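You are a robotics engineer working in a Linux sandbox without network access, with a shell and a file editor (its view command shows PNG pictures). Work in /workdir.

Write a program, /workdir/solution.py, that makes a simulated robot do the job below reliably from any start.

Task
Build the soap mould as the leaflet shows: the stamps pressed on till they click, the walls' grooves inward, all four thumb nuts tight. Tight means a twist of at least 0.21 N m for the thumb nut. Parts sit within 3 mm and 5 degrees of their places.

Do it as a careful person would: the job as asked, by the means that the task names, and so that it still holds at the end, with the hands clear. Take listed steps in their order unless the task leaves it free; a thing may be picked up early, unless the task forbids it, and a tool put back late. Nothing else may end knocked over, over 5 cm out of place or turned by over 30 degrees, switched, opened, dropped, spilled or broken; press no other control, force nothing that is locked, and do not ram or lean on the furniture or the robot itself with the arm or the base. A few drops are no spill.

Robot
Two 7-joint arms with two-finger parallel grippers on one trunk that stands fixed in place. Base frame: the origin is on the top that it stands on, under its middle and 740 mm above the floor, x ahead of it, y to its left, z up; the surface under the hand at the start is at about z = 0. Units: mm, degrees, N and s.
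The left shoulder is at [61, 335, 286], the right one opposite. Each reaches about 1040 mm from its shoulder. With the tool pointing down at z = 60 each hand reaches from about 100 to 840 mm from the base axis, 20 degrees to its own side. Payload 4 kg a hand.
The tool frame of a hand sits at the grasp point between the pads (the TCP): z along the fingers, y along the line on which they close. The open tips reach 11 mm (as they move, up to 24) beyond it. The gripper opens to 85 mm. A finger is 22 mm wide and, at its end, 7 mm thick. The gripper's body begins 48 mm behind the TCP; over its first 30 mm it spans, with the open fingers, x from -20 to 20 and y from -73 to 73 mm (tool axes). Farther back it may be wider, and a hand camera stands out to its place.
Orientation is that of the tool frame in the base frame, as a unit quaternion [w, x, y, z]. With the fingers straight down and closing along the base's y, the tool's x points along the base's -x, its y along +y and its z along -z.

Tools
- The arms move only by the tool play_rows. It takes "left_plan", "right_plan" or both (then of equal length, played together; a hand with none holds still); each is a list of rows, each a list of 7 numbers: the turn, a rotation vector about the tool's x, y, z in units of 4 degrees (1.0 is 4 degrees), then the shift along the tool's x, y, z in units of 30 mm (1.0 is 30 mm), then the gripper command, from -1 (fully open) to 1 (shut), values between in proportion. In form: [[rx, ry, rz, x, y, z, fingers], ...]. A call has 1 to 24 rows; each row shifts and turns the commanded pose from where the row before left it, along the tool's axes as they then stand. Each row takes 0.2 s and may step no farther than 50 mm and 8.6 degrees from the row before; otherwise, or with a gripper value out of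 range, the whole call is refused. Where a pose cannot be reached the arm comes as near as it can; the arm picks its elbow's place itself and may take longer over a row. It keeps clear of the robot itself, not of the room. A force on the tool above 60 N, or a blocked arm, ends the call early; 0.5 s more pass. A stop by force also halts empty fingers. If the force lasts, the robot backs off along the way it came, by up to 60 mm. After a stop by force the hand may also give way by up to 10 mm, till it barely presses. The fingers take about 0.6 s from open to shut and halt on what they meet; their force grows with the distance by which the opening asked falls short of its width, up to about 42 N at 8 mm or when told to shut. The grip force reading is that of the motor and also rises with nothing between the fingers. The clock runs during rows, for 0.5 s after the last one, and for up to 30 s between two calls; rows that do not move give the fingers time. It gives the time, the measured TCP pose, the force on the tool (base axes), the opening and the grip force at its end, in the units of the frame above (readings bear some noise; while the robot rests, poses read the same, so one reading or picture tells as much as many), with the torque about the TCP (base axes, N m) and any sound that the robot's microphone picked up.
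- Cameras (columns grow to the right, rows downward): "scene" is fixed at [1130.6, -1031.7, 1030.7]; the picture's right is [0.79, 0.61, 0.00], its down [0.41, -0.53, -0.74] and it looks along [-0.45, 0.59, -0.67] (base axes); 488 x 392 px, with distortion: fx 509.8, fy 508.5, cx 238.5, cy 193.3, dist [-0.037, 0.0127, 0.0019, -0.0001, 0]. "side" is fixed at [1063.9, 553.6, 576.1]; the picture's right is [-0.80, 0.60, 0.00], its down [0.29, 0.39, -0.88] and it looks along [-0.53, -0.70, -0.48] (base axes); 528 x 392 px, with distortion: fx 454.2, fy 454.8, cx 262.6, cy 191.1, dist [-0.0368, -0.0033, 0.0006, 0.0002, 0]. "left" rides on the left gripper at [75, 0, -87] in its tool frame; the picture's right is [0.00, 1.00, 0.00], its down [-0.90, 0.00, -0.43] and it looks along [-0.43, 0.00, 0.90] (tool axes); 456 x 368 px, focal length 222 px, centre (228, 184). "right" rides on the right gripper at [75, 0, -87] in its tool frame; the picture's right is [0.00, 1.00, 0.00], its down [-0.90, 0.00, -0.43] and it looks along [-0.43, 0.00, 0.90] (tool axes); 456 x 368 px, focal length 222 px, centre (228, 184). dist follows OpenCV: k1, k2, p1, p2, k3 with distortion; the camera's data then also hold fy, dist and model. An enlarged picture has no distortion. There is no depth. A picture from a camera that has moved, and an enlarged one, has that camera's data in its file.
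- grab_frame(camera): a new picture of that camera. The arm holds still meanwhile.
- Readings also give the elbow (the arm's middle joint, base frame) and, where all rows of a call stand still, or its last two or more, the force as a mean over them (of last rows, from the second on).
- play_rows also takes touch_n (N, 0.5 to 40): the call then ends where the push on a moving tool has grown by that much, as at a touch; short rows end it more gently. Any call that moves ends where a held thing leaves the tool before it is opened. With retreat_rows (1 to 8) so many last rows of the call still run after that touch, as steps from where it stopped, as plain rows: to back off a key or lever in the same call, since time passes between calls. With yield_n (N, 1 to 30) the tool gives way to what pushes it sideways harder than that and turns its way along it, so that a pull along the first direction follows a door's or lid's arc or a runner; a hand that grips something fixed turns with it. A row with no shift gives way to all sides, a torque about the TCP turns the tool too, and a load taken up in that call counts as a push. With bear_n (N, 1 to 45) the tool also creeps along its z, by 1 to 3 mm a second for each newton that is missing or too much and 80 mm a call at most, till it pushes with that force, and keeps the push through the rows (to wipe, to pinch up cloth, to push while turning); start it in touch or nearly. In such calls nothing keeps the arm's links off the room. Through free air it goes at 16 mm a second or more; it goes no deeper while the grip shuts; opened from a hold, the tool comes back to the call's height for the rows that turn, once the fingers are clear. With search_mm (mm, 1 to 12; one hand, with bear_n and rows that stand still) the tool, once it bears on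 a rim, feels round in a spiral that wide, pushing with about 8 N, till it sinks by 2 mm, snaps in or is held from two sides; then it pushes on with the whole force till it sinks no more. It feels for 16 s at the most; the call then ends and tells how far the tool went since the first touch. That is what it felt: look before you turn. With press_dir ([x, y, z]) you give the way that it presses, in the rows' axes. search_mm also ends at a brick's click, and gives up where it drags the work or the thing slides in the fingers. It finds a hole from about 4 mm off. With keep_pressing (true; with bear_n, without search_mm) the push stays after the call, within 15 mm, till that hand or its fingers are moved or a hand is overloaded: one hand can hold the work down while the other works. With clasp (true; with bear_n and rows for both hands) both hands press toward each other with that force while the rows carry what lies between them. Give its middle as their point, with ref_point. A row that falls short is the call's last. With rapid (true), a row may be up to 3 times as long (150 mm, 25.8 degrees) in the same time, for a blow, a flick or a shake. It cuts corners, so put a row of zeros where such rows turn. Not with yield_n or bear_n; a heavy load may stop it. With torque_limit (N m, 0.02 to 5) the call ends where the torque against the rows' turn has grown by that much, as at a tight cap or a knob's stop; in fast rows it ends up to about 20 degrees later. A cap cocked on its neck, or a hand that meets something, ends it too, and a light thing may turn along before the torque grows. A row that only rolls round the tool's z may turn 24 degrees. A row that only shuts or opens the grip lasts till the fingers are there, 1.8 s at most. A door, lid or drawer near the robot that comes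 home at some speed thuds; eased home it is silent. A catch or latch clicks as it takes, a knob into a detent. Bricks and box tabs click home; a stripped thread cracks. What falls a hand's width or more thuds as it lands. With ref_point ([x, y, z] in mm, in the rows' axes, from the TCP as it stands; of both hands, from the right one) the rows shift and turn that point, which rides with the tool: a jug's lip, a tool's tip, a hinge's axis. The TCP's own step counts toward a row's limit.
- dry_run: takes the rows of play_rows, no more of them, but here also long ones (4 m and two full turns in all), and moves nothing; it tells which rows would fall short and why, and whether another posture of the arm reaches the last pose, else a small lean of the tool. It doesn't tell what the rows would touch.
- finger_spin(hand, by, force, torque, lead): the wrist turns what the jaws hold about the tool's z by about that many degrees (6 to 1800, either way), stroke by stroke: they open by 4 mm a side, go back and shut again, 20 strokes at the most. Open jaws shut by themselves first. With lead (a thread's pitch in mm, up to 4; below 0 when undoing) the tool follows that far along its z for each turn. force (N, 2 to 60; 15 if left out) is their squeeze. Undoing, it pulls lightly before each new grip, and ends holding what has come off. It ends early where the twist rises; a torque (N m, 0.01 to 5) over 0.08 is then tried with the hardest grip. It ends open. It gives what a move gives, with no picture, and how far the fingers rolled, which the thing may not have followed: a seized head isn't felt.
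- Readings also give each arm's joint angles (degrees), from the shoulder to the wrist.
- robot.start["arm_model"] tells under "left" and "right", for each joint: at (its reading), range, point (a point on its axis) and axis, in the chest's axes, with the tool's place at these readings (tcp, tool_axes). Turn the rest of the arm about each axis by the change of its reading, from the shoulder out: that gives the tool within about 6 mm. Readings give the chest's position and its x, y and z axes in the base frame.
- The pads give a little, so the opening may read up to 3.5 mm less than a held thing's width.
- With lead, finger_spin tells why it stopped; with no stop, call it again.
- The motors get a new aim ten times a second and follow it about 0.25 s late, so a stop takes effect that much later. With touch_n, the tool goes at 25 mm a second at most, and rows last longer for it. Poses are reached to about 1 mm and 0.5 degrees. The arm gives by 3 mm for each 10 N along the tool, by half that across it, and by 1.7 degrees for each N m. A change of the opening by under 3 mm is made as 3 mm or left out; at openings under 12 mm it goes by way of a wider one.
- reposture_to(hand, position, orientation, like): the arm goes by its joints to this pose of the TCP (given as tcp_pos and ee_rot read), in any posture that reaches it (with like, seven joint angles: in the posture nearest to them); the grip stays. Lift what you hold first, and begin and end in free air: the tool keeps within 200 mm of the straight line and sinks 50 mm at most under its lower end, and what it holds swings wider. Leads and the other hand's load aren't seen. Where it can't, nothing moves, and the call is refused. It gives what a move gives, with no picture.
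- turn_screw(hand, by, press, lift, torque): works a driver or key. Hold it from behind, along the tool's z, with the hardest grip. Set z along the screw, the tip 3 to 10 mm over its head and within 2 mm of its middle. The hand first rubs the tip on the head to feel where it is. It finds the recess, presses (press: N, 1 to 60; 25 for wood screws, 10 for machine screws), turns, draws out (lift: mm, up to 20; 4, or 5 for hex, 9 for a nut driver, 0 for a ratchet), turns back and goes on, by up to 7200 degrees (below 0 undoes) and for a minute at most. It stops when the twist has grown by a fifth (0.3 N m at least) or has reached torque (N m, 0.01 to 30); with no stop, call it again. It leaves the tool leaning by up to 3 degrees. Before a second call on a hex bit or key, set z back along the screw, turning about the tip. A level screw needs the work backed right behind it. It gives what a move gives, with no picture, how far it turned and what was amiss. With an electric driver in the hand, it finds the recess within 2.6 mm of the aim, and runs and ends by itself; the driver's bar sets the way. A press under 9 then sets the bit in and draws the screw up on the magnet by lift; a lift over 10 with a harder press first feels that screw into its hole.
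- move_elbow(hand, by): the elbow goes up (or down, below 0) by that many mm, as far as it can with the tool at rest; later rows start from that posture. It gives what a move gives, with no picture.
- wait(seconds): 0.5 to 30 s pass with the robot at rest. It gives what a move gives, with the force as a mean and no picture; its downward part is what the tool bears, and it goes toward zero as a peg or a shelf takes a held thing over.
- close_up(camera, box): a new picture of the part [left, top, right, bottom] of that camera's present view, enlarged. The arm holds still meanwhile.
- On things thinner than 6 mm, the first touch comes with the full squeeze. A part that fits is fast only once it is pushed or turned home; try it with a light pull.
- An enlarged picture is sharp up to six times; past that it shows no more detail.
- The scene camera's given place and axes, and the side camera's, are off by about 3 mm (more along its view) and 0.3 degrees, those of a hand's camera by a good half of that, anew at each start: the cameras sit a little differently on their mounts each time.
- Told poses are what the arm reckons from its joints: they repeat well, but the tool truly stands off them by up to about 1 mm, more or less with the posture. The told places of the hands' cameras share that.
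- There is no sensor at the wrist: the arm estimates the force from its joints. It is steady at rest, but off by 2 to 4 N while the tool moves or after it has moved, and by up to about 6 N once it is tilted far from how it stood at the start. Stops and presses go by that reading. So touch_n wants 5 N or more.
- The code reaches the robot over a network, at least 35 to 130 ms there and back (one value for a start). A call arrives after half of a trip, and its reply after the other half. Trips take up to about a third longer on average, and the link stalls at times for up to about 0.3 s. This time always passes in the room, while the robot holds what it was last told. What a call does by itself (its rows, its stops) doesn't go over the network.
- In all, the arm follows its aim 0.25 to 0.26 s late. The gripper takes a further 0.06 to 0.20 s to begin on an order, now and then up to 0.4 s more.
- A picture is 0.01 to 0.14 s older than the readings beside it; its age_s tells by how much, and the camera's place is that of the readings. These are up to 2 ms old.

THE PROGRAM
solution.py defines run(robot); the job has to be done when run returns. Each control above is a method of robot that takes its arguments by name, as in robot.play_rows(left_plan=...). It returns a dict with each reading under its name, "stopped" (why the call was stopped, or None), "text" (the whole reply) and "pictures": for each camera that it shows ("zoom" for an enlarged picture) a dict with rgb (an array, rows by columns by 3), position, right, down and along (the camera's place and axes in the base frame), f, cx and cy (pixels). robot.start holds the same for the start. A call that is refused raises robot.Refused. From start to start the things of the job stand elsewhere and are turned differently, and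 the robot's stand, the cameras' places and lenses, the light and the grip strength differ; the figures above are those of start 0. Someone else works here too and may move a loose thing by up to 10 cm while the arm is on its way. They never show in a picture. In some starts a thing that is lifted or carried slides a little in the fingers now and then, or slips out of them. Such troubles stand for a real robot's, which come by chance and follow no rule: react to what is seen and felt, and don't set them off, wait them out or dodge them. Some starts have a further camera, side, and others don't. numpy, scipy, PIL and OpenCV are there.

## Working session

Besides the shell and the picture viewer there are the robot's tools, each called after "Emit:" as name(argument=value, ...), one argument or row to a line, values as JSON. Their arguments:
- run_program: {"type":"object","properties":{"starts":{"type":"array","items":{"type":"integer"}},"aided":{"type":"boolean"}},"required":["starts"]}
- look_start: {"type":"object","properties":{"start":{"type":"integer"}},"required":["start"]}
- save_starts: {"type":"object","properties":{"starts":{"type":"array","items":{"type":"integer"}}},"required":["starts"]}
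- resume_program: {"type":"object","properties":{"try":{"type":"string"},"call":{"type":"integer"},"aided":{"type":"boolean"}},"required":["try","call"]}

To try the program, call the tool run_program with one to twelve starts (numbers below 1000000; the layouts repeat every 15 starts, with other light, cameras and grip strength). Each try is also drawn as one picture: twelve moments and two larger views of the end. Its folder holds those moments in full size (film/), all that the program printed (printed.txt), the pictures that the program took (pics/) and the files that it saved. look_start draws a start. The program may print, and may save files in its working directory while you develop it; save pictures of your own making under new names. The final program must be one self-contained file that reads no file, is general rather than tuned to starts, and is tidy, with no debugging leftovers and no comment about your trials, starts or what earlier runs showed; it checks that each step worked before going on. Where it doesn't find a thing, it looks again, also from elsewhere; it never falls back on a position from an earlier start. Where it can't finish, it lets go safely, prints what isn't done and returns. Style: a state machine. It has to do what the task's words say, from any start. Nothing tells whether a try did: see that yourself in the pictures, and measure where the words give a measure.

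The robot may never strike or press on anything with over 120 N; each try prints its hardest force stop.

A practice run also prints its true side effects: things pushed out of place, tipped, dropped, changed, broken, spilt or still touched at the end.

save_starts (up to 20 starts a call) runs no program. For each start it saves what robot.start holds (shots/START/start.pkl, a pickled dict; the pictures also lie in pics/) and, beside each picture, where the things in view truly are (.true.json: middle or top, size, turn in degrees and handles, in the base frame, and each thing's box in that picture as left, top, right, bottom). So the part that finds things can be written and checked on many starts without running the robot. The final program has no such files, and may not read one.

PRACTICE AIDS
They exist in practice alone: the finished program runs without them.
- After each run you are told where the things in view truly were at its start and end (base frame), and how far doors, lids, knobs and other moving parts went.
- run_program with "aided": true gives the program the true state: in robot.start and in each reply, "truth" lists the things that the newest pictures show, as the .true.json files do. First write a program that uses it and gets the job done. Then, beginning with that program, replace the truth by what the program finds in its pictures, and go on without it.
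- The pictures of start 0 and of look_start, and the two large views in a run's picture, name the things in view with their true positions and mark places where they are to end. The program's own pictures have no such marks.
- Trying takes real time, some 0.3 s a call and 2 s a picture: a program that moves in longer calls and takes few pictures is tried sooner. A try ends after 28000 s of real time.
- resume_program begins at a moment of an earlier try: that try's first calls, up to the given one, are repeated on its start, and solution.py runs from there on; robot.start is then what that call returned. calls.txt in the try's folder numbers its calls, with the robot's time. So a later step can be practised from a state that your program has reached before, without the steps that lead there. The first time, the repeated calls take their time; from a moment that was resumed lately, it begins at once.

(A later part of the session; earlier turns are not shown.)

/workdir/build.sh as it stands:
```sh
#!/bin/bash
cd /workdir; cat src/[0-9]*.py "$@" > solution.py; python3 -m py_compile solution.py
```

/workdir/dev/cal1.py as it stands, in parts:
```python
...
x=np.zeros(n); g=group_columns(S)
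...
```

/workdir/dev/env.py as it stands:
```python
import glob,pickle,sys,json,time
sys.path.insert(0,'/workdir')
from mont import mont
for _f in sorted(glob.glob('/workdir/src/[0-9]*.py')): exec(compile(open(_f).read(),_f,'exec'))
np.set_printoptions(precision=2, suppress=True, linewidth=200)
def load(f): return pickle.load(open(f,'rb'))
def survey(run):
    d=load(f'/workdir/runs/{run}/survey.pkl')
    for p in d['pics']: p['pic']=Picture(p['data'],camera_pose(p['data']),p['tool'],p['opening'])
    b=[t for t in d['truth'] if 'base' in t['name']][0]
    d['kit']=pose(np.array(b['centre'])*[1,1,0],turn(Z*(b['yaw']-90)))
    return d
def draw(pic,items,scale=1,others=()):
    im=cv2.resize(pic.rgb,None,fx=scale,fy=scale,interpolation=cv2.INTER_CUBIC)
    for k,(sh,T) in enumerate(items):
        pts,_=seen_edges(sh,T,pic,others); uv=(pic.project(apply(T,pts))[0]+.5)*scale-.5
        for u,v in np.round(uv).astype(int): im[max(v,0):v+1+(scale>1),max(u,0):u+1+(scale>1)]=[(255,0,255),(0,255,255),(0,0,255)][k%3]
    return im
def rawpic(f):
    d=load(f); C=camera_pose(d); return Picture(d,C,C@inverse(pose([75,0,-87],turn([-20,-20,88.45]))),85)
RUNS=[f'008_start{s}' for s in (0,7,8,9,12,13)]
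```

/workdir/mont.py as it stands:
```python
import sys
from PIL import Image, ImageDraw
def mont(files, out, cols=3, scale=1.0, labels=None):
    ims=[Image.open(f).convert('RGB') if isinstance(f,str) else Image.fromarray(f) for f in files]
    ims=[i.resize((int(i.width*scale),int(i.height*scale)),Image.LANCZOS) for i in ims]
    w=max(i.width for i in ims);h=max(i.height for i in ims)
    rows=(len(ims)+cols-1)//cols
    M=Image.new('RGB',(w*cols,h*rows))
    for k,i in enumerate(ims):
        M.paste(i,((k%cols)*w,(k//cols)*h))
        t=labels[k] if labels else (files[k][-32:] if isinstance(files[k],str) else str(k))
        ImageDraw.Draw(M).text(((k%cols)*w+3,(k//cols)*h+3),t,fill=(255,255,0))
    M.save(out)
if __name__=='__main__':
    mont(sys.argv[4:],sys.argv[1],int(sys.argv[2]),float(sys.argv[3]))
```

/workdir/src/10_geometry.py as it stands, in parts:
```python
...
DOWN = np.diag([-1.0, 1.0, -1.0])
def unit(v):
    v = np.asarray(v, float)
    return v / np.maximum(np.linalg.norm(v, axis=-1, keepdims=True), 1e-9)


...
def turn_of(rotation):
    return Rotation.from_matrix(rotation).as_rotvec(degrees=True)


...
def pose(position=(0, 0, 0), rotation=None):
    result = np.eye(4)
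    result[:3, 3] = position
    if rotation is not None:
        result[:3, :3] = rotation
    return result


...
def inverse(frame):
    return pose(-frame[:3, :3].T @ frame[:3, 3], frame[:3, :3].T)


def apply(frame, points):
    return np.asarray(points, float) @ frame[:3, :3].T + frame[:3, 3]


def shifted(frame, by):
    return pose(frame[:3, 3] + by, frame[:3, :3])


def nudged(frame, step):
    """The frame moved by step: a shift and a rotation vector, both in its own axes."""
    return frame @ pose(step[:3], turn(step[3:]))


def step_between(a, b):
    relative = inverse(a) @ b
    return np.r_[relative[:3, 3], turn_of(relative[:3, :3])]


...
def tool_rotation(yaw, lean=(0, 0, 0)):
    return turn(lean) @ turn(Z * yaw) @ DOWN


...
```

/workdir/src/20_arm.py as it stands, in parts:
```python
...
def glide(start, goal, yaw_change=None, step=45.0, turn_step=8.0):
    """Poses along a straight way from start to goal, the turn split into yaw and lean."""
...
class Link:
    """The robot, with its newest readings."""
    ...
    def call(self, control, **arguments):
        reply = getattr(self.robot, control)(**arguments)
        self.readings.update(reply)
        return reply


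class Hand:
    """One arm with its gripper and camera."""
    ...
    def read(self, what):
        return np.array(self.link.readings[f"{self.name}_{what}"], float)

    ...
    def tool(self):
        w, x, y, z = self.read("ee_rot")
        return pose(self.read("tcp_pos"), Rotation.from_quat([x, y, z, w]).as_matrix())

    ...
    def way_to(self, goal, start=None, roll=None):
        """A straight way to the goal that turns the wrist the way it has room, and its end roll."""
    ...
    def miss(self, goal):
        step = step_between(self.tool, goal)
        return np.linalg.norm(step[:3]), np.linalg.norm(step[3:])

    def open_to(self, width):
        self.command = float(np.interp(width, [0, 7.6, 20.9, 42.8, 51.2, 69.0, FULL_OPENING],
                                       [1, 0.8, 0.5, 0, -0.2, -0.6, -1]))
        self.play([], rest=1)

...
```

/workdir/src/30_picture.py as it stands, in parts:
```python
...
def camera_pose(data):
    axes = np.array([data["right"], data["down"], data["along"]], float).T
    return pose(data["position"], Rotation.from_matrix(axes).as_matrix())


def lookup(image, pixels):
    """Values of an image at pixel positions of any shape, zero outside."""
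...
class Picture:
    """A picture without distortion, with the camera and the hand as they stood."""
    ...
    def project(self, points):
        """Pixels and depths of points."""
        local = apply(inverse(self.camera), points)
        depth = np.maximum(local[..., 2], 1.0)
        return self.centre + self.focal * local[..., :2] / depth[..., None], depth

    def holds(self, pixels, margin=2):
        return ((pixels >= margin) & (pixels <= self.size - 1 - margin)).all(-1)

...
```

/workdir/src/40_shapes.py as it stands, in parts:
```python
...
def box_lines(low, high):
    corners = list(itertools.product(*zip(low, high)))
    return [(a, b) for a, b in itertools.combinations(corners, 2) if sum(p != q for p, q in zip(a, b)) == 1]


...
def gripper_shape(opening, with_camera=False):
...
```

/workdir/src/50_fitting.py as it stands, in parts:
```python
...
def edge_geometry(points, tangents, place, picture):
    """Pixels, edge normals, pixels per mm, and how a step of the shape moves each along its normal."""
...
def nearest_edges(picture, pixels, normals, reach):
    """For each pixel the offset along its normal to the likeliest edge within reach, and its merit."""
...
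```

```bash
cd /workdir && cat > /tmp/a.py <<'E'
exec(open('/workdir/dev/env.py').read())
for r in RUNS[:2]:
  d=survey(r)
  for p in d['pics']:
    m=inverse(p['tool'])@p['pic'].camera
    print(p['hand'],p['tag'],np.r_[m[:3,3],turn_of(m[:3,:3])],p['opening'],p['pic'].focal,p['pic'].centre,p['pic'].size)
E
python3 /tmp/a.py
```

```text
left first [ 76.15   2.13 -86.81 -20.01 -20.07  88.46] 85.2 222.5 [227.5 183.5] [456. 368.]
right first [ 75.     0.2  -87.9  -19.97 -20.08  88.44] 85.2 222.5 [227.5 183.5] [456. 368.]
right -20,0 [ 74.87  -0.3  -87.38 -20.01 -20.05  88.46] 85.2 333.7 [227.5 275.5] [456. 368.]
right 170,0 [ 75.03  -0.21 -87.38 -19.98 -19.9   88.45] 85.2 333.7 [227.5 275.5] [456. 368.]
right 170,-160 [ 75.2    0.15 -87.73 -20.04 -19.95  88.52] 85.2 333.7 [227.5 275.5] [456. 368.]
right -20,-160 [ 75.19  -0.68 -87.37 -20.08 -20.02  88.44] 85.2 333.7 [227.5 275.5] [456. 368.]
right -20,-320 [ 75.69  -0.87 -87.45 -20.18 -20.09  88.44] 85.2 333.7 [227.5 275.5] [456. 368.]
right 170,-320 [ 75.19  -0.2  -87.6  -19.94 -19.92  88.5 ] 85.2 333.7 [227.5 275.5] [456. 368.]
right 170,-480 [ 75.07  -0.75 -87.32 -20.1  -19.88  88.47] 85.2 333.7 [227.5 275.5] [456. 368.]
right -20,-480 [ 75.16  -0.35 -87.42 -20.02 -20.04  88.45] 85.2 333.7 [227.5 275.5] [456. 368.]
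right finger [ 75.18  -0.25 -87.42 -20.02 -20.05  88.45] 85.2 1121.5 [ 696.3 -106.4] [456. 368.]
right finger [ 75.18  -0.25 -87.42 -20.02 -20.05  88.45] 85.2 1121.5 [-241.3 -106.4] [456. 368.]
left -20,40 [ 76.36   1.9  -86.92 -19.87 -19.98  88.51] 85.2 333.7 [227.5 275.5] [456. 368.]
left 170,40 [ 76.33   2.   -86.94 -20.02 -19.99  88.49] 85.2 333.7 [227.5 275.5] [456. 368.]
left 170,200 [ 76.51   1.59 -86.5  -20.04 -19.95  88.4 ] 85.2 333.7 [227.5 275.5] [456. 368.]
left -20,200 [ 76.26   1.99 -87.   -19.87 -19.93  88.38] 85.2 333.7 [227.5 275.5] [456. 368.]
left -20,360 [ 76.3    1.95 -86.85 -19.9  -19.98  88.42] 85.2 333.7 [227.5 275.5] [456. 368.]
left 170,360 [ 76.48   1.99 -86.3  -20.06 -20.05  88.51] 85.2 333.7 [227.5 275.5] [456. 368.]
left finger [ 76.39   2.01 -86.4  -20.04 -20.05  88.54] 85.2 1121.5 [ 696.3 -106.4] [456. 368.]
left finger [ 76.36   1.91 -86.7  -20.   -20.03  88.56] 85.2 1121.5 [-241.3 -106.4] [456. 368.]
left first [ 76.2    1.9  -87.2  -19.99 -19.9   88.46] 85.2 222.5 [227.5 183.5] [456. 368.]
right first [ 74.85  -0.75 -88.1  -19.86 -19.77  88.48] 85.2 222.5 [227.5 183.5] [456. 368.]
right -20,0 [ 75.47  -0.39 -87.39 -19.9  -20.05  88.32] 85.2 333.7 [227.5 275.5] [456. 368.]
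right 170,0 [ 75.11  -0.44 -87.35 -20.04 -20.05  88.42] 85.2 333.7 [227.5 275.5] [456. 368.]
right 170,-160 [ 75.03  -0.44 -87.62 -19.92 -20.17  88.47] 85.2 333.7 [227.5 275.5] [456. 368.]
right -20,-160 [ 75.14  -0.28 -88.09 -19.84 -19.98  88.49] 85.2 333.7 [227.5 275.5] [456. 368.]
right -20,-320 [ 75.3   -0.26 -87.76 -19.85 -20.09  88.47] 85.2 333.7 [227.5 275.5] [456. 368.]
right 170,-320 [ 74.91  -0.55 -87.55 -19.93 -20.12  88.37] 85.2 333.7 [227.5 275.5] [456. 368.]
right 170,-480 [ 75.17  -0.65 -87.43 -20.01 -20.01  88.43] 85.2 333.7 [227.5 275.5] [456. 368.]
right -20,-480 [ 75.19  -0.38 -87.43 -19.82 -19.97  88.5 ] 85.2 333.7 [227.5 275.5] [456. 368.]
right finger [ 75.19  -0.39 -87.33 -19.82 -19.97  88.5 ] 85.2 1121.5 [ 696.3 -106.4] [456. 368.]
right finger [ 75.19  -0.39 -87.33 -19.82 -19.97  88.5 ] 85.2 1121.5 [-241.3 -106.4] [456. 368.]
left -20,40 [ 76.13   1.94 -86.85 -20.04 -20.07  88.44] 85.2 333.7 [227.5 275.5] [456. 368.]
left 170,40 [ 76.14   1.76 -86.59 -20.01 -20.01  88.49] 85.2 333.7 [227.5 275.5] [456. 368.]
left 170,200 [ 76.33   2.05 -87.05 -20.02 -20.17  88.48] 85.2 333.7 [227.5 275.5] [456. 368.]
left -20,200 [ 76.42   1.52 -86.84 -20.09 -19.99  88.38] 85.2 333.7 [227.5 275.5] [456. 368.]
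left -20,360 [ 76.25   2.3  -86.71 -20.08 -20.02  88.48] 85.2 333.7 [227.5 275.5] [456. 368.]
left 170,360 [ 76.23   1.95 -87.2  -19.98 -20.11  88.47] 85.2 333.7 [227.5 275.5] [456. 368.]
left finger [ 76.16   2.07 -87.3  -19.99 -20.12  88.46] 85.2 1121.5 [ 696.3 -106.4] [456. 368.]
left finger [ 76.21   2.27 -87.3  -19.99 -20.11  88.47] 85.2 1121.5 [-241.3 -106.4] [456. 368.]
```

```bash
cd /workdir && cat > /tmp/a.py <<'E'
exec(open('/workdir/dev/env.py').read())
d=survey(RUNS[0])
print({k:v for k,v in d['pics'][3]['data'].items() if k!='rgb'})
print({k:v for k,v in d['start'].items() if k not in('text','truth','arm_model')})
E
python3 /tmp/a.py; tail -5 runs/008_start0/calls.txt | cut -c1-300
```

```text
{'position': array([ 662.9, -179.9,  386.9]), 'right': array([-0.26, -0.97,  0.  ]), 'down': array([-0.87,  0.23,  0.44]), 'along': array([-0.42,  0.11, -0.9 ]), 'f': 333.7, 'cx': 228.0, 'cy': 276.0, 'age_s': 0.035}
{'stopped': None, 'time_s': 0.0, 'left_tcp_pos': [536.8, 81.0, 304.8], 'left_ee_rot': [-0.002, 0.0, 1.0, 0.002], 'left_ft_force': [0.0, 0.0, 0.0], 'left_torque': [0.0, 0.0, 0.0], 'left_opening': 85.2, 'left_gripper_force': 0.1, 'left_joint angles': [13.1, 35.4, -29.1, 61.6, 16.4, 87.0, 141.5], 'left_elbow': [295.9, 280.9, 631.0], 'right_tcp_pos': [490.2, -433.6, 330.6], 'right_ee_rot': [0.0, 0.0, 1.0, 0.0], 'right_ft_force': [0.0, 0.0, 0.0], 'right_torque': [0.0, 0.0, 0.0], 'right_opening': 85.2, 'right_gripper_force': 0.1, 'right_joint angles': [26.7, 26.0, 64.0, 81.6, -23.3, 86.6, -143.7], 'right_elbow': [233.9, -253.0, 660.9], 'chest position': [-0.0, 0.2, 285.7], 'chest axes': [[1.0, -0.0003, 0.0], [0.0003, 1.0, 0.0], [0.0, 0.0, 1.0]]}
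38 58.8 s play_rows
39 58.9 s close_up
40 58.9 s close_up
41 59.0 s close_up
42 62.7 s play_rows
```

```bash
cd /workdir && cat > /tmp/a.py <<'E'
exec(open('/workdir/dev/env.py').read())
d=survey(RUNS[0])
print([ (k,np.asarray(v).tolist()) for k,v in d['pics'][3]['data'].items() if k!='rgb'])
s=load('shots/0/start.pkl'); print([ (k,np.asarray(v).tolist()) for k,v in s['pictures']['left'].items() if k!='rgb'])
print([k for k in s])
E
python3 /tmp/a.py
```

```text
[('position', [662.9, -179.9, 386.9]), ('right', [-0.2566, -0.9666, 0.0042]), ('down', [-0.8692, 0.2326, 0.4362]), ('along', [-0.4226, 0.1083, -0.8999]), ('f', 333.7), ('cx', 228.0), ('cy', 276.0), ('age_s', 0.035)]
[('position', [460.7, 83.2, 392.2]), ('right', [0.002, 1.0, 0.0015]), ('down', [0.9041, -0.0025, 0.4272]), ('along', [0.4272, 0.0006, -0.9041]), ('f', 222.5), ('cx', 228.0), ('cy', 184.0), ('age_s', 0.051)]
['stopped', 'text', 'time_s', 'left_tcp_pos', 'left_ee_rot', 'left_ft_force', 'left_torque', 'left_opening', 'left_gripper_force', 'left_joint angles', 'left_elbow', 'right_tcp_pos', 'right_ee_rot', 'right_ft_force', 'right_torque', 'right_opening', 'right_gripper_force', 'right_joint angles', 'right_elbow', 'chest position', 'chest axes', 'pictures', 'arm_model']
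```

```bash
cd /workdir && cat >> dev/cal1.py <<'E'
pickle.dump({RUNS[s]:dict(base=x[nq+s*15:][:3],right=x[nq+s*15+3:][:6],left=x[nq+s*15+9:][:6]) for s in range(ns)},open('/workdir/dev/cal1.pkl','wb'))
E
python3 dev/cal1.py >/dev/null; cat > /tmp/a.py <<'E'
exec(open('/workdir/dev/env.py').read())
cal=load('dev/cal1.pkl'); ims=[]
for r in RUNS[:6]:
    d=survey(r)
    for n in('right','left'):
        ms=[inverse(p['tool'])@p['pic'].camera for p in d['pics'] if p['hand']==n]
        M=np.mean(ms,0); M[:3,:3]=Rotation.from_matrix(M[:3,:3]).as_matrix()
        for p in d['pics']:
            if p['hand']==n and p['tag']=='finger':
                pic=p['pic']; pic.camera=nudged(M,cal[r][n]); 
                im=(255*(pic.rgb/255.)**.6).astype(np.uint8)
                for s in(-1,1):
                    for a,b in box_lines((-11,s*42.6,-26.5),(11,s*49.6,11)):
                        uv=pic.project(np.linspace(a,b,12))[0]
                        for u,v in uv: cv2.circle(im,(int(round(u)),int(round(v))),1,(0,255,0),-1)
                ims.append(im)
mont(ims[:12],'v/a.png',4,.9)
E
python3 /tmp/a.py
```

```text
(no output)
```

View /workdir/v/a.png

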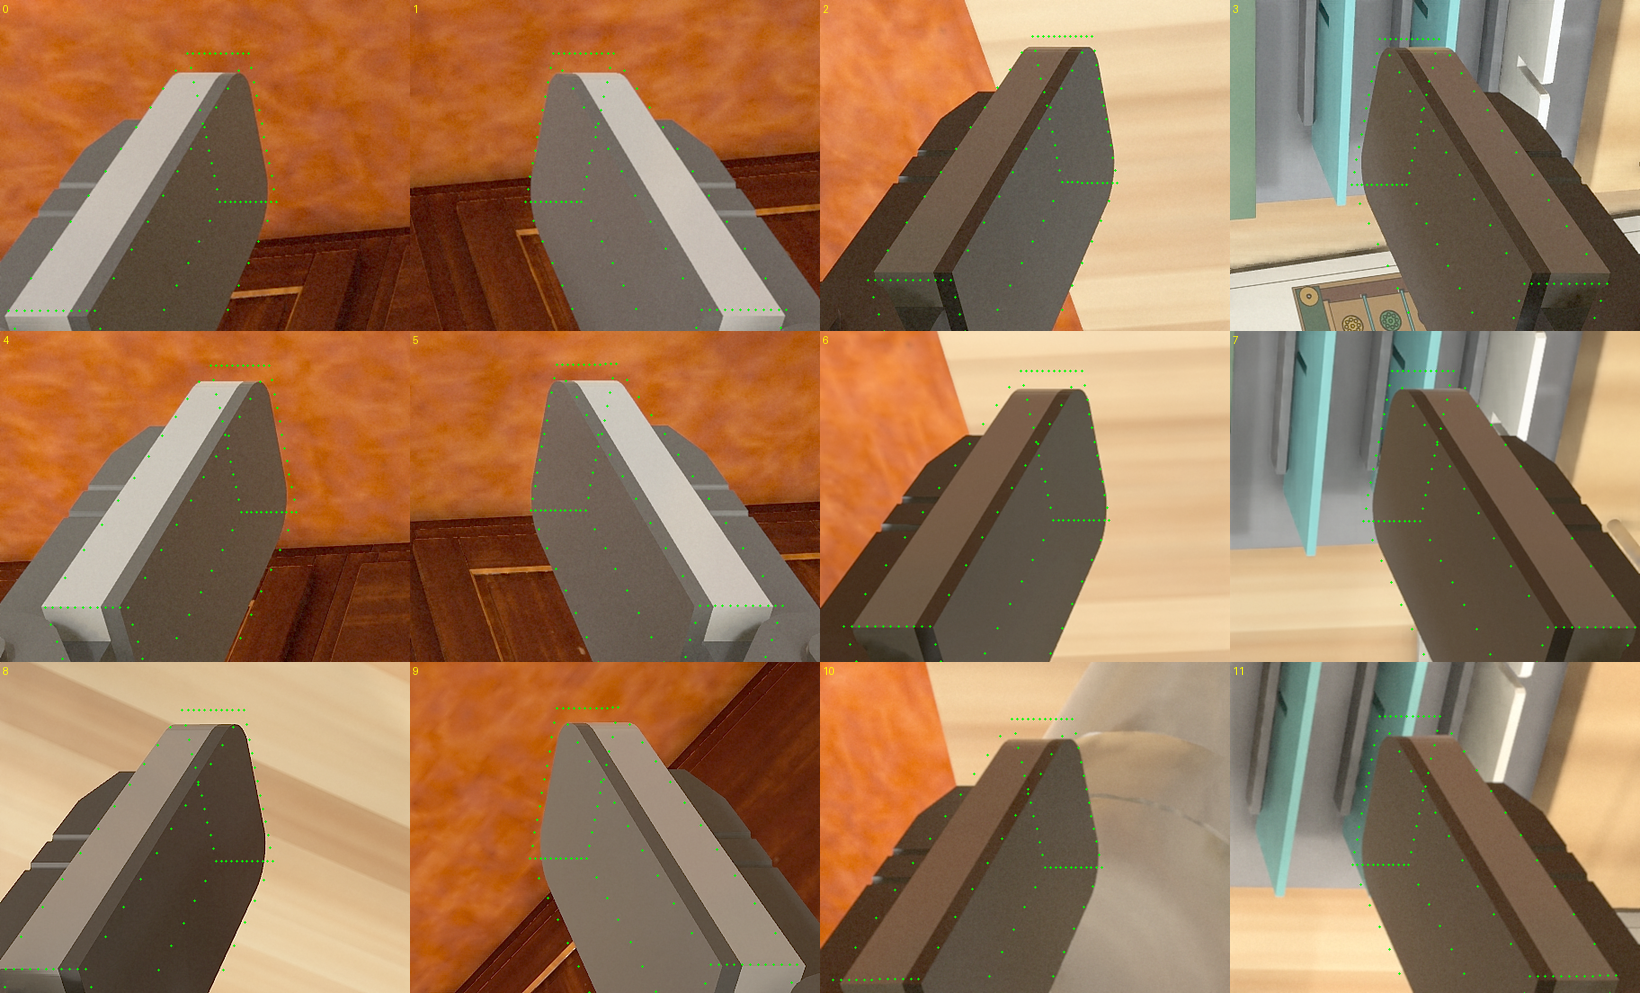

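```bash
cd /workdir && cat > dev/cal2.py <<'E'
exec(open('/workdir/dev/env.py').read())
from scipy.optimize import least_squares
cal=load('dev/cal1.pkl'); H=[]
for r in RUNS[:6]:
    d=survey(r)
    for n in('right','left'):
        ms=[inverse(p['tool'])@p['pic'].camera for p in d['pics'] if p['hand']==n]
        M=np.mean(ms,0); M[:3,:3]=Rotation.from_matrix(M[:3,:3]).as_matrix()
        ps=[p['pic'] for p in d['pics'] if p['hand']==n and p['tag']=='finger']
        for pic in ps: pic.camera=nudged(M,cal[r][n])
        H.append(ps)
def lines(q):
    hx,half,outer,sil,tip,rear,cor=q
    L=[]
    for s in(-1,1):
        L+=[((hx,s*outer,rear+2),(hx,s*outer,4)),((hx,s*sil,rear+2),(hx,s*sil,4)),((hx,s*half,rear+2),(hx,s*half,4)),
            ((-5,s*half,tip),(5,s*half,tip)),((-hx,s*half,-14),(-hx,s*half,3)),((hx,s*(sil+.6),rear),(hx,s*(outer-.6),rear)),
            ((hx-1.5,s*(half+1.5),tip-cor),(hx-1.5,s*(outer-1.5),tip-cor))]
    return L
def pts(q):
    P=[];T=[];K=[]
    for i,(a,b) in enumerate(np.array(lines(q))):
        P.append(np.linspace(a,b,12)); T.append(np.tile(unit(b-a),(12,1))); K+=[i%7]*12
    return np.concatenate(P),np.concatenate(T),np.array(K)
q=np.array([11,42.6,49.6,43.9,11,-26.5,1.5]); t=np.zeros((len(H),3))
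for it,reach in enumerate((12,8,6,4,3,3)):
    obs=[]
    for h,ps in enumerate(H):
        for pic in ps:
            P,T,K=pts(q); px,nm,sc,J=edge_geometry(P,T,pose(t[h]),pic)
            off,mer=nearest_edges(pic,px,nm,np.full(len(px),float(reach))); k=(mer>.15)&pic.holds(px,5)
            obs.append((h,pic,k,nm[k],(px+off[:,None]*nm)[k],K[k]))
    def res(x,sp=False):
        P,T,K=pts(x[:7]); o=[((pic.project(P[k]+x[7+3*h:][:3])[0]-m)*nm).sum(1) for h,pic,k,nm,m,_ in obs]
        return o if sp else np.concatenate(o+[x[7:]*1.0])
    s=least_squares(res,np.r_[q,t.ravel()],loss='soft_l1',f_scale=.7); q=s.x[:7]; t=s.x[7:].reshape(-1,3)
    print(q)
print(t,t.mean(0),t.std(0))
R=np.concatenate(res(s.x,True)); K=np.concatenate([o[5] for o in obs])
for k in range(7): print(k,(K==k).sum(),np.median(abs(R[K==k])))
E
python3 dev/cal2.py
```

```text
[ 11.05  42.77  49.42  44.3   11.02 -26.59   1.3 ]
[ 11.03  42.74  49.37  44.31  10.85 -26.69   1.21]
[ 11.03  42.73  49.37  44.3   10.83 -26.7    1.21]
[ 11.03  42.73  49.37  44.3   10.83 -26.7    1.2 ]
[ 11.02  42.73  49.37  44.3   10.83 -26.7    1.2 ]
[ 11.03  42.73  49.37  44.3   10.83 -26.7    1.2 ]
[[-0.01 -0.21 -0.42]
 [ 0.9   0.43  0.14]
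 [-0.03 -0.6   0.23]
 [-0.07  0.4   0.09]
 [ 0.9   0.16 -0.71]
 [-0.2   0.41 -0.12]
 [-0.12 -0.38  0.27]
 [ 0.19  0.49  0.25]
 [-0.34  0.24  0.09]
 [-0.12  0.23 -0.23]
 [-0.03 -0.23  0.21]
 [-0.42  0.66 -0.04]] [ 0.05  0.14 -0.02] [0.41 0.38 0.29]
0 280 0.14808881585028266
1 288 0.11348605188149377
2 283 0.10735356940152507
3 288 0.212168878924789
4 210 0.3481527784868293
5 284 0.26205184672615706
6 288 0.6492357162875405
```

```bash
cd /workdir
cat > dev/e6.py <<'E'
np.set_printoptions(precision=2, suppress=True, linewidth=200)
def run(robot):
    link=Link(robot); h=Hand(link,'right')
    cmd=[h.tool]
    def play(poses,rest=0,**kw):
        rows=[];b=cmd[0]
        for a in poses:
            s=step_between(b,a); rows.append([*(s[3:]/4).tolist(),*(s[:3]/30).tolist(),-1.]); b=a
        rows+=[[0.]*6+[-1.]]*rest
        for i in range(0,len(rows),24): link.call('play_rows',right_plan=rows[i:i+24],**kw)
        cmd[0]=b
    def rep(tag):
        d=h.tool[:3,3]-cmd[0][:3,3]; r=turn_of(h.tool[:3,:3]@cmd[0][:3,:3].T)
        print(f'{tag:12s}',d,r,h.read('ft_force'),link.readings['time_s'])
    G=pose([430,-120,200],tool_rotation(-100))
    rng=np.random.default_rng(0)
    for k in range(3):
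        S=nudged(G,np.r_[rng.normal(size=2)*80,-60,0,0,rng.normal()*20])
        play(glide(cmd[0],S)); play(glide(S,G)); rep('arrive')
        play([],3); rep('rest')
        play([],10); rep('rest')
        a=np.array([1,1,1,.3,.3,.5])
        play([nudged(G,a*s) for s in(3,-2.5,2,-1.5,1,-.7,.4,-.2,0)]); rep('dither')
    for i in range(8): play([shifted(cmd[0],-Z*1.5)]); rep('down1.5')
    for i in range(6): play([shifted(cmd[0],X*.3)]); rep('x.3')
    for i in range(6): play([shifted(cmd[0],-Y*.3)]); rep('-y.3')
    for i in range(3): play(glide(cmd[0],shifted(cmd[0],-Z*8),step=1)); rep('down8 slow')
    for i in range(2): play(glide(cmd[0],shifted(cmd[0],-Z*8),step=4),touch_n=8); rep('down8 touch')
E
./build.sh dev/e6.py
```

```text
(no output)
```

Emit:
run_program(
  starts=[14],
)

```text
start 14: the program ran to its end; ended at 50 s after 40 calls; force stops 0; side effects: none; picture: runs/009_start14/film.png
truly, at the start (base frame, mm): soap mould base middle [407.0, -69.0, 60.0], turned 83.0 degrees; long mould wall middle [360.0, -453.0, 37.0], turned 176.0 degrees; short mould wall middle [380.0, -299.0, 37.0], turned 173.0 degrees; long mould wall middle [387.0, -364.0, 37.0], turned 173.0 degrees; short mould wall middle [387.0, -244.0, 37.0], turned 173.0 degrees; long divider middle [431.0, 99.0, 35.0], turned 173.0 degrees; cross divider middle [436.0, 139.0, 35.0], turned 173.0 degrees; clamp bar middle [447.0, 228.0, 30.0], turned 173.0 degrees; cross divider middle [441.0, 179.0, 35.0], turned 173.0 degrees; clamp bar middle [455.0, 292.0, 30.0], turned 173.0 degrees; lavender soap stamp middle [400.0, -411.0, 20.0], turned -4.0 degrees; mint soap stamp middle [611.0, -309.0, 6.0], turned -124.0 degrees; honey soap stamp middle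 [611.0, -179.0, 20.0], turned 51.0 degrees; honey soap stamp middle [605.0, -60.0, 20.0], turned 34.0 degrees; mint soap stamp middle [587.0, -428.0, 15.0], turned -164.0 degrees; lavender soap stamp middle [505.0, -307.0, 20.0], turned 55.0 degrees
truly, at the end (base frame, mm): soap mould base middle [407.0, -69.0, 60.0], turned 83.0 degrees; long mould wall middle [360.0, -453.0, 37.0], turned 176.0 degrees; short mould wall middle [380.0, -299.0, 37.0], turned 173.0 degrees; long mould wall middle [387.0, -364.0, 37.0], turned 173.0 degrees; short mould wall middle [387.0, -244.0, 37.0], turned 173.0 degrees; long divider middle [431.0, 99.0, 35.0], turned 173.0 degrees; cross divider middle [436.0, 139.0, 35.0], turned 173.0 degrees; clamp bar middle [447.0, 228.0, 30.0], turned 173.0 degrees; cross divider middle [441.0, 179.0, 35.0], turned 173.0 degrees; clamp bar middle [455.0, 292.0, 30.0], turned 173.0 degrees; lavender soap stamp middle [400.0, -411.0, 20.0], turned -4.0 degrees; mint soap stamp middle [611.0, -309.0, 6.0], turned -124.0 degrees; honey soap stamp middle [611.0, -179.0, 20.0], turned 51.0 degrees; honey soap stamp middle [605.0, -60.0, 20.0], turned 34.0 degrees; mint soap stamp middle [587.0, -428.0, 15.0], turned -164.0 degrees; lavender soap stamp middle [505.0, -307.0, 20.0], turned 55.0 degrees
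 5.7
rest         [-0.1  0.4  0.4] [-0.31  0.19 -0.23] [-1.1 -0.1  0.5] 8.3
dither       [0.1 0.2 0.5] [-0.09 -0.07  0.02] [ 0.3 -0.2  0.2] 10.6
arrive       [-0.2 -0.7  0.2] [-0.16  0.01 -0.23] [-0.5 -0.7  0.5] 12.5
rest         [-0.2 -0.6  0.3] [-0.01 -0.16 -0.14] [-0.9 -0.2  0.8] 13.7
rest         [-0.3 -0.6  0.2] [-0.01 -0.16 -0.14] [-1.1 -0.1  0.8] 16.2
dither       [ 0.3 -0.1  0.3] [-0.09 -0.07 -0.23] [-0.9 -0.7 -0.2] 18.5
arrive       [-0.2 -0.5  0.9] [ 0.05 -0.41 -0.23] [-1.3 -1.1  0. ] 21.2
rest         [-0.2 -0.5  0.6] [-0.1  -0.24  0.02] [-0.9 -0.3 -0.1] 22.4
rest         [-0.2 -0.5  0.6] [-0.1  -0.24  0.02] [-0.8 -0.2  0. ] 24.9
dither       [ 0.4 -0.2  0. ] [-0.09 -0.07 -0.23] [-0.3  0.  -0.3] 27.2
down1.5      [ 0.2 -0.2  0.6] [-0.09 -0.07 -0.23] [-1.2  0.5 -0.1] 28.0
down1.5      [ 0.2 -0.4  1. ] [-0.09 -0.07 -0.23] [-1.9 -0.2  0.3] 28.7
down1.5      [ 0.2 -0.4  0.4] [-0.09 -0.07 -0.23] [-1.  -1.   0.7] 29.5
down1.5      [ 0.1 -0.5  0.7] [-0.09 -0.07 -0.23] [-1.1  0.4  0.5] 30.2
down1.5      [-0.1 -0.4  0.2] [-0.09 -0.07 -0.23] [-0.5 -0.8  0.9] 31.0
down1.5      [ 0.  -0.4  0.6] [-0.09 -0.07 -0.23] [-2.  -0.5  0.3] 31.7
down1.5      [ 0.1 -0.3  0.7] [-0.09 -0.07 -0.23] [-1.4 -0.7  0.1] 32.4
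down1.5      [ 0.4 -0.2  0.5] [-0.09 -0.07 -0.23] [-1.9 -0.6  0.2] 33.2
x.3          [ 0.1 -0.2  0.6] [-0.09 -0.07 -0.23] [-2.1 -0.5  0.2] 33.9
x.3          [-0.2 -0.2  0.6] [-0.09 -0.07 -0.23] [-2.  -0.5  0.2] 34.7
x.3          [0.5 0.2 0.9] [-0.09 -0.07 -0.23] [-1.7 -0.1 -0.6] 35.4
x.3          [0.1 0.1 0.7] [-0.09 -0.07 -0.23] [-1.6 -0.1 -0.5] 36.2
x.3          [-0.2  0.1  0.8] [-0.09 -0.07 -0.23] [-1.5 -0.1 -0.6] 36.9
x.3          [-0.5  0.1  0.8] [-0.09 -0.07 -0.23] [-1.6 -0.1 -0.6] 37.6
-y.3         [-0.1 -0.5  0.6] [-0.09 -0.07 -0.23] [-1.2  0.5 -0.2] 38.4
-y.3         [-0.1 -0.1  0.7] [-0.09 -0.07 -0.23] [-1.3  0.7 -0.3] 39.1
-y.3         [-0.1  0.2  0.7] [-0.09 -0.07 -0.23] [-1.3  0.6 -0.2] 39.9
-y.3         [-0.1  0.5  0.7] [-0.09 -0.07 -0.23] [-1.3  0.7 -0.3] 40.6
-y.3         [ 0.1 -0.2  0.7] [-0.09 -0.07 -0.23] [-1.   0.7  0.2] 41.4
-y.3         [0.1 0.2 0.7] [-0.09 -0.07 -0.23] [-1.1  0.8  0.2] 42.1
down8 slow   [0.3 0.1 0.2] [-0.09 -0.07 -0.23] [-0.5  0.1  0. ] 44.2
down8 slow   [0.2 0.5 0.5] [-0.09 -0.07 -0.23] [-1.6 -0.3  0. ] 46.4
down8 slow   [0.2 0.2 0.1] [-0.09 -0.07 -0.23] [-1.2 -1.1  0.8] 48.5
down8 touch  [0.2 0.2 0.1] [ 0.    0.   -0.23] [-0.2  0.   0.1] 49.5
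down8 touch  [ 0.4 -0.   0.3] [-0.09 -0.07 -0.23] [-1.5  0.1  0.4] 50.4
```

```bash
cd /workdir && cat > dev/e7.py <<'E'
import pickle
np.set_printoptions(precision=2, suppress=True, linewidth=200)
def run(robot):
    link=Link(robot); H={n:Hand(link,n) for n in('left','right')}; L,R=H['left'],H['right']
    out=[]
    def go(h,T):
        way,end=h.way_to(T); r=h.play(way); m=h.miss(T)
        if m[0]>3 or m[1]>2: print('MISS',h.name,T[:3,3],m,h.read('joint angles'),end,r['text'][:300])
    def pic(h,box,tag):
        d=robot.close_up(camera=h.name,box=box)['pictures']['zoom']
        out.append(dict(data=d,tool=h.tool,opening=h.opening,hand=h.name,tag=tag,other=(L if h is R else R).tool,oo=(L if h is R else R).opening))
    go(L,pose([536,200,400],DOWN)); go(R,pose([480,-200,400],DOWN))
    # left looks horizontally toward -y
    go(L,pose([480,150,420],tool_rotation(-90,[-80,0,0])))
    go(R,pose([480,-170,330],tool_rotation(0)))
    pic(L,[60,0,396,270],'side')
    go(R,pose([480,-170,330],tool_rotation(-90))); pic(L,[60,0,396,270],'front')
    R.open_to(30); pic(L,[60,0,396,270],'front30')
    go(R,pose([480,-170,330],tool_rotation(-180))); pic(L,[60,0,396,270],'side2')
    for w in(45,30,20,10,0):
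        R.open_to(w); R.play([],rest=2); pic(R,[140,170,316,312],f'f{w}'); print(w,R.opening)
    pickle.dump(out,open('g.pkl','wb'))
E
./build.sh dev/e7.py
```

```text
(no output)
```

Emit:
run_program(
  starts=[14],
)

```text
start 14: the program ran to its end; ended at 31 s after 27 calls; force stops 0; side effects: none; picture: runs/010_start14/film.png
truly, at the start (base frame, mm): soap mould base middle [407.0, -69.0, 60.0], turned 83.0 degrees; long mould wall middle [360.0, -453.0, 37.0], turned 176.0 degrees; short mould wall middle [380.0, -299.0, 37.0], turned 173.0 degrees; long mould wall middle [387.0, -364.0, 37.0], turned 173.0 degrees; short mould wall middle [387.0, -244.0, 37.0], turned 173.0 degrees; long divider middle [431.0, 99.0, 35.0], turned 173.0 degrees; cross divider middle [436.0, 139.0, 35.0], turned 173.0 degrees; clamp bar middle [447.0, 228.0, 30.0], turned 173.0 degrees; cross divider middle [441.0, 179.0, 35.0], turned 173.0 degrees; clamp bar middle [455.0, 292.0, 30.0], turned 173.0 degrees; lavender soap stamp middle [400.0, -411.0, 20.0], turned -4.0 degrees; mint soap stamp middle [611.0, -309.0, 6.0], turned -124.0 degrees; honey soap stamp middle [611.0, -179.0, 20.0], turned 51.0 degrees; honey soap stamp middle [605.0, -60.0, 20.0], turned 34.0 degrees; mint soap stamp middle [587.0, -428.0, 15.0], turned -164.0 degrees; lavender soap stamp middle [505.0, -307.0, 20.0], turned 55.0 degrees
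truly, at the end (base frame, mm): soap mould base middle [407.0, -69.0, 60.0], turned 83.0 degrees; long mould wall middle [360.0, -453.0, 37.0], turned 176.0 degrees; short mould wall middle [380.0, -299.0, 37.0], turned 173.0 degrees; long mould wall middle [387.0, -364.0, 37.0], turned 173.0 degrees; short mould wall middle [387.0, -244.0, 37.0], turned 173.0 degrees; long divider middle [431.0, 99.0, 35.0], turned 173.0 degrees; cross divider middle [436.0, 139.0, 35.0], turned 173.0 degrees; clamp bar middle [447.0, 228.0, 30.0], turned 173.0 degrees; cross divider middle [441.0, 179.0, 35.0], turned 173.0 degrees; clamp bar middle [455.0, 292.0, 30.0], turned 173.0 degrees; lavender soap stamp middle [400.0, -411.0, 20.0], turned -4.0 degrees; mint soap stamp middle [611.0, -309.0, 6.0], turned -124.0 degrees; honey soap stamp middle [611.0, -179.0, 20.0], turned 51.0 degrees; honey soap stamp middle [605.0, -60.0, 20.0], turned 34.0 degrees; mint soap stamp middle [587.0, -428.0, 15.0], turned -164.0 degrees; lavender soap stamp middle [505.0, -307.0, 20.0], turned 55.0 degrees
45 44.8
30 29.5
20 20.9
10 10.8
0 0.0
```

```bash
cd /workdir && cat > /tmp/a.py <<'E'
exec(open('/workdir/dev/env.py').read())
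G=load('runs/010_start14/g.pkl'); ims=[]
for p in G[:4]:
    pic=Picture(p['data'],camera_pose(p['data']),p['tool'],p['opening'])
    im=cv2.resize((255*(pic.rgb/255.)**.6).astype(np.uint8),None,fx=1.7,fy=1.7,interpolation=cv2.INTER_CUBIC)
    g=gripper_shape(p['oo'],True)
    P=lambda q:(pic.project(apply(p['other'],q))[0]+.5)*1.7
    for lo,hi in g.boxes:
        for a,b in box_lines(lo,hi):
            u=P(np.array([a,b])).round().astype(int); cv2.line(im,tuple(u[0]),tuple(u[1]),(0,255,0),1)
    for z in(-78,-120,-160,-200):
        t=np.linspace(0,6.29,40); u=P(np.c_[47*np.cos(t),47*np.sin(t),z+0*t]).round().astype(np.int32); cv2.polylines(im,[u],False,(255,0,255))
    ims.append(im)
mont(ims,'v/a.png',2,1)
E
python3 /tmp/a.py
```

```text
(no output)
```

View /workdir/v/a.png

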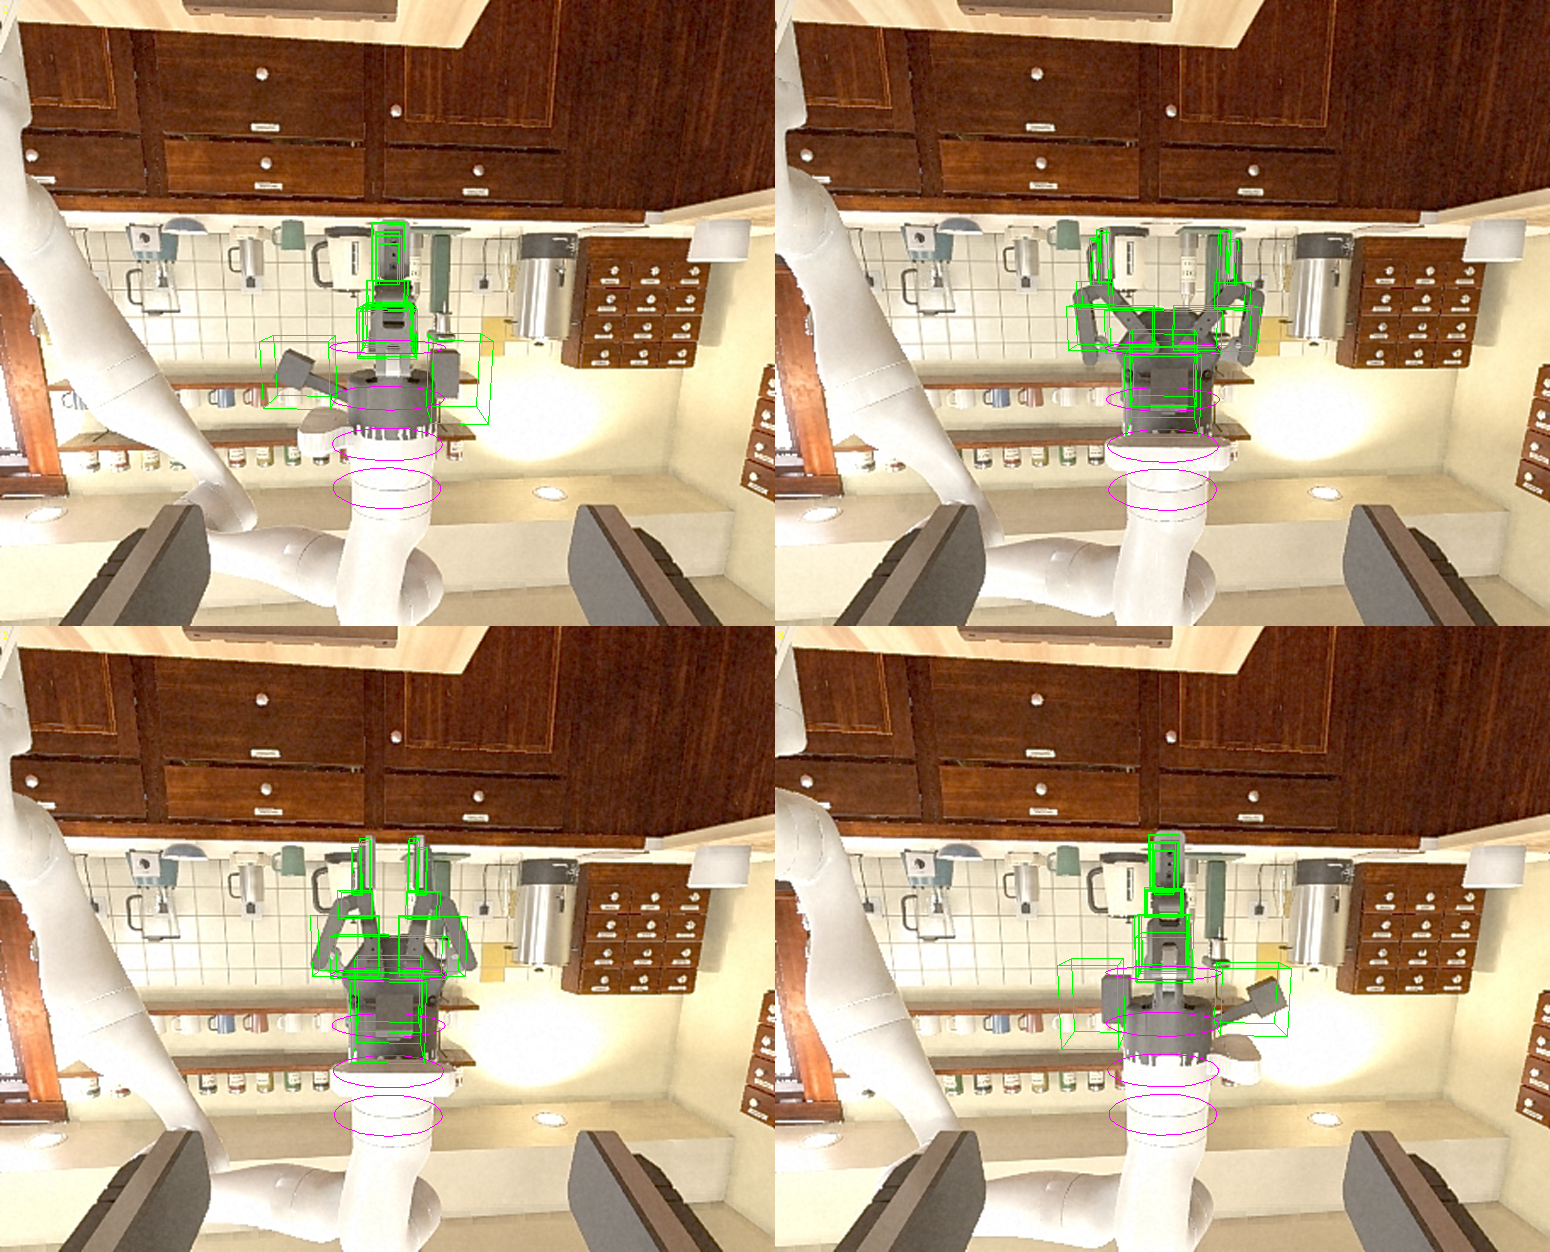

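```bash
cd /workdir && cat > /tmp/a.py <<'E'
exec(open('/workdir/dev/env.py').read())
G=load('runs/010_start14/g.pkl'); ims=[]
for p,ax in zip([G[0],G[1],G[2]],(0,1,1)):
    pic=Picture(p['data'],camera_pose(p['data']),p['tool'],p['opening'])
    s=2.6; a=np.arange(-100*s,110*s)/s; z=np.arange(-200*s,35*s)/s
    A,Zz=np.meshgrid(a,z); P=np.zeros(A.shape+(3,)); P[...,ax]=A; P[...,2]=Zz
    im=lookup((255*(pic.rgb/255.)**.6).astype(np.uint8),pic.project(apply(p['other'],P))[0]).copy()
    for v in range(-100,111,20):
        u=int((v+100)*s); im[::3,min(u,im.shape[1]-1)]=(0,0,255); cv2.putText(im,str(v),(u+1,22),0,.35,(255,0,0))
    for v in range(-200,31,20):
        u=int((v+200)*s); im[u,::3]=(0,0,255); cv2.putText(im,str(v),(0,u+11),0,.35,(255,0,0))
    ims.append(im)
mont(ims,'v/a.png',3,1)
E
python3 /tmp/a.py
```

```text
(no output)
```

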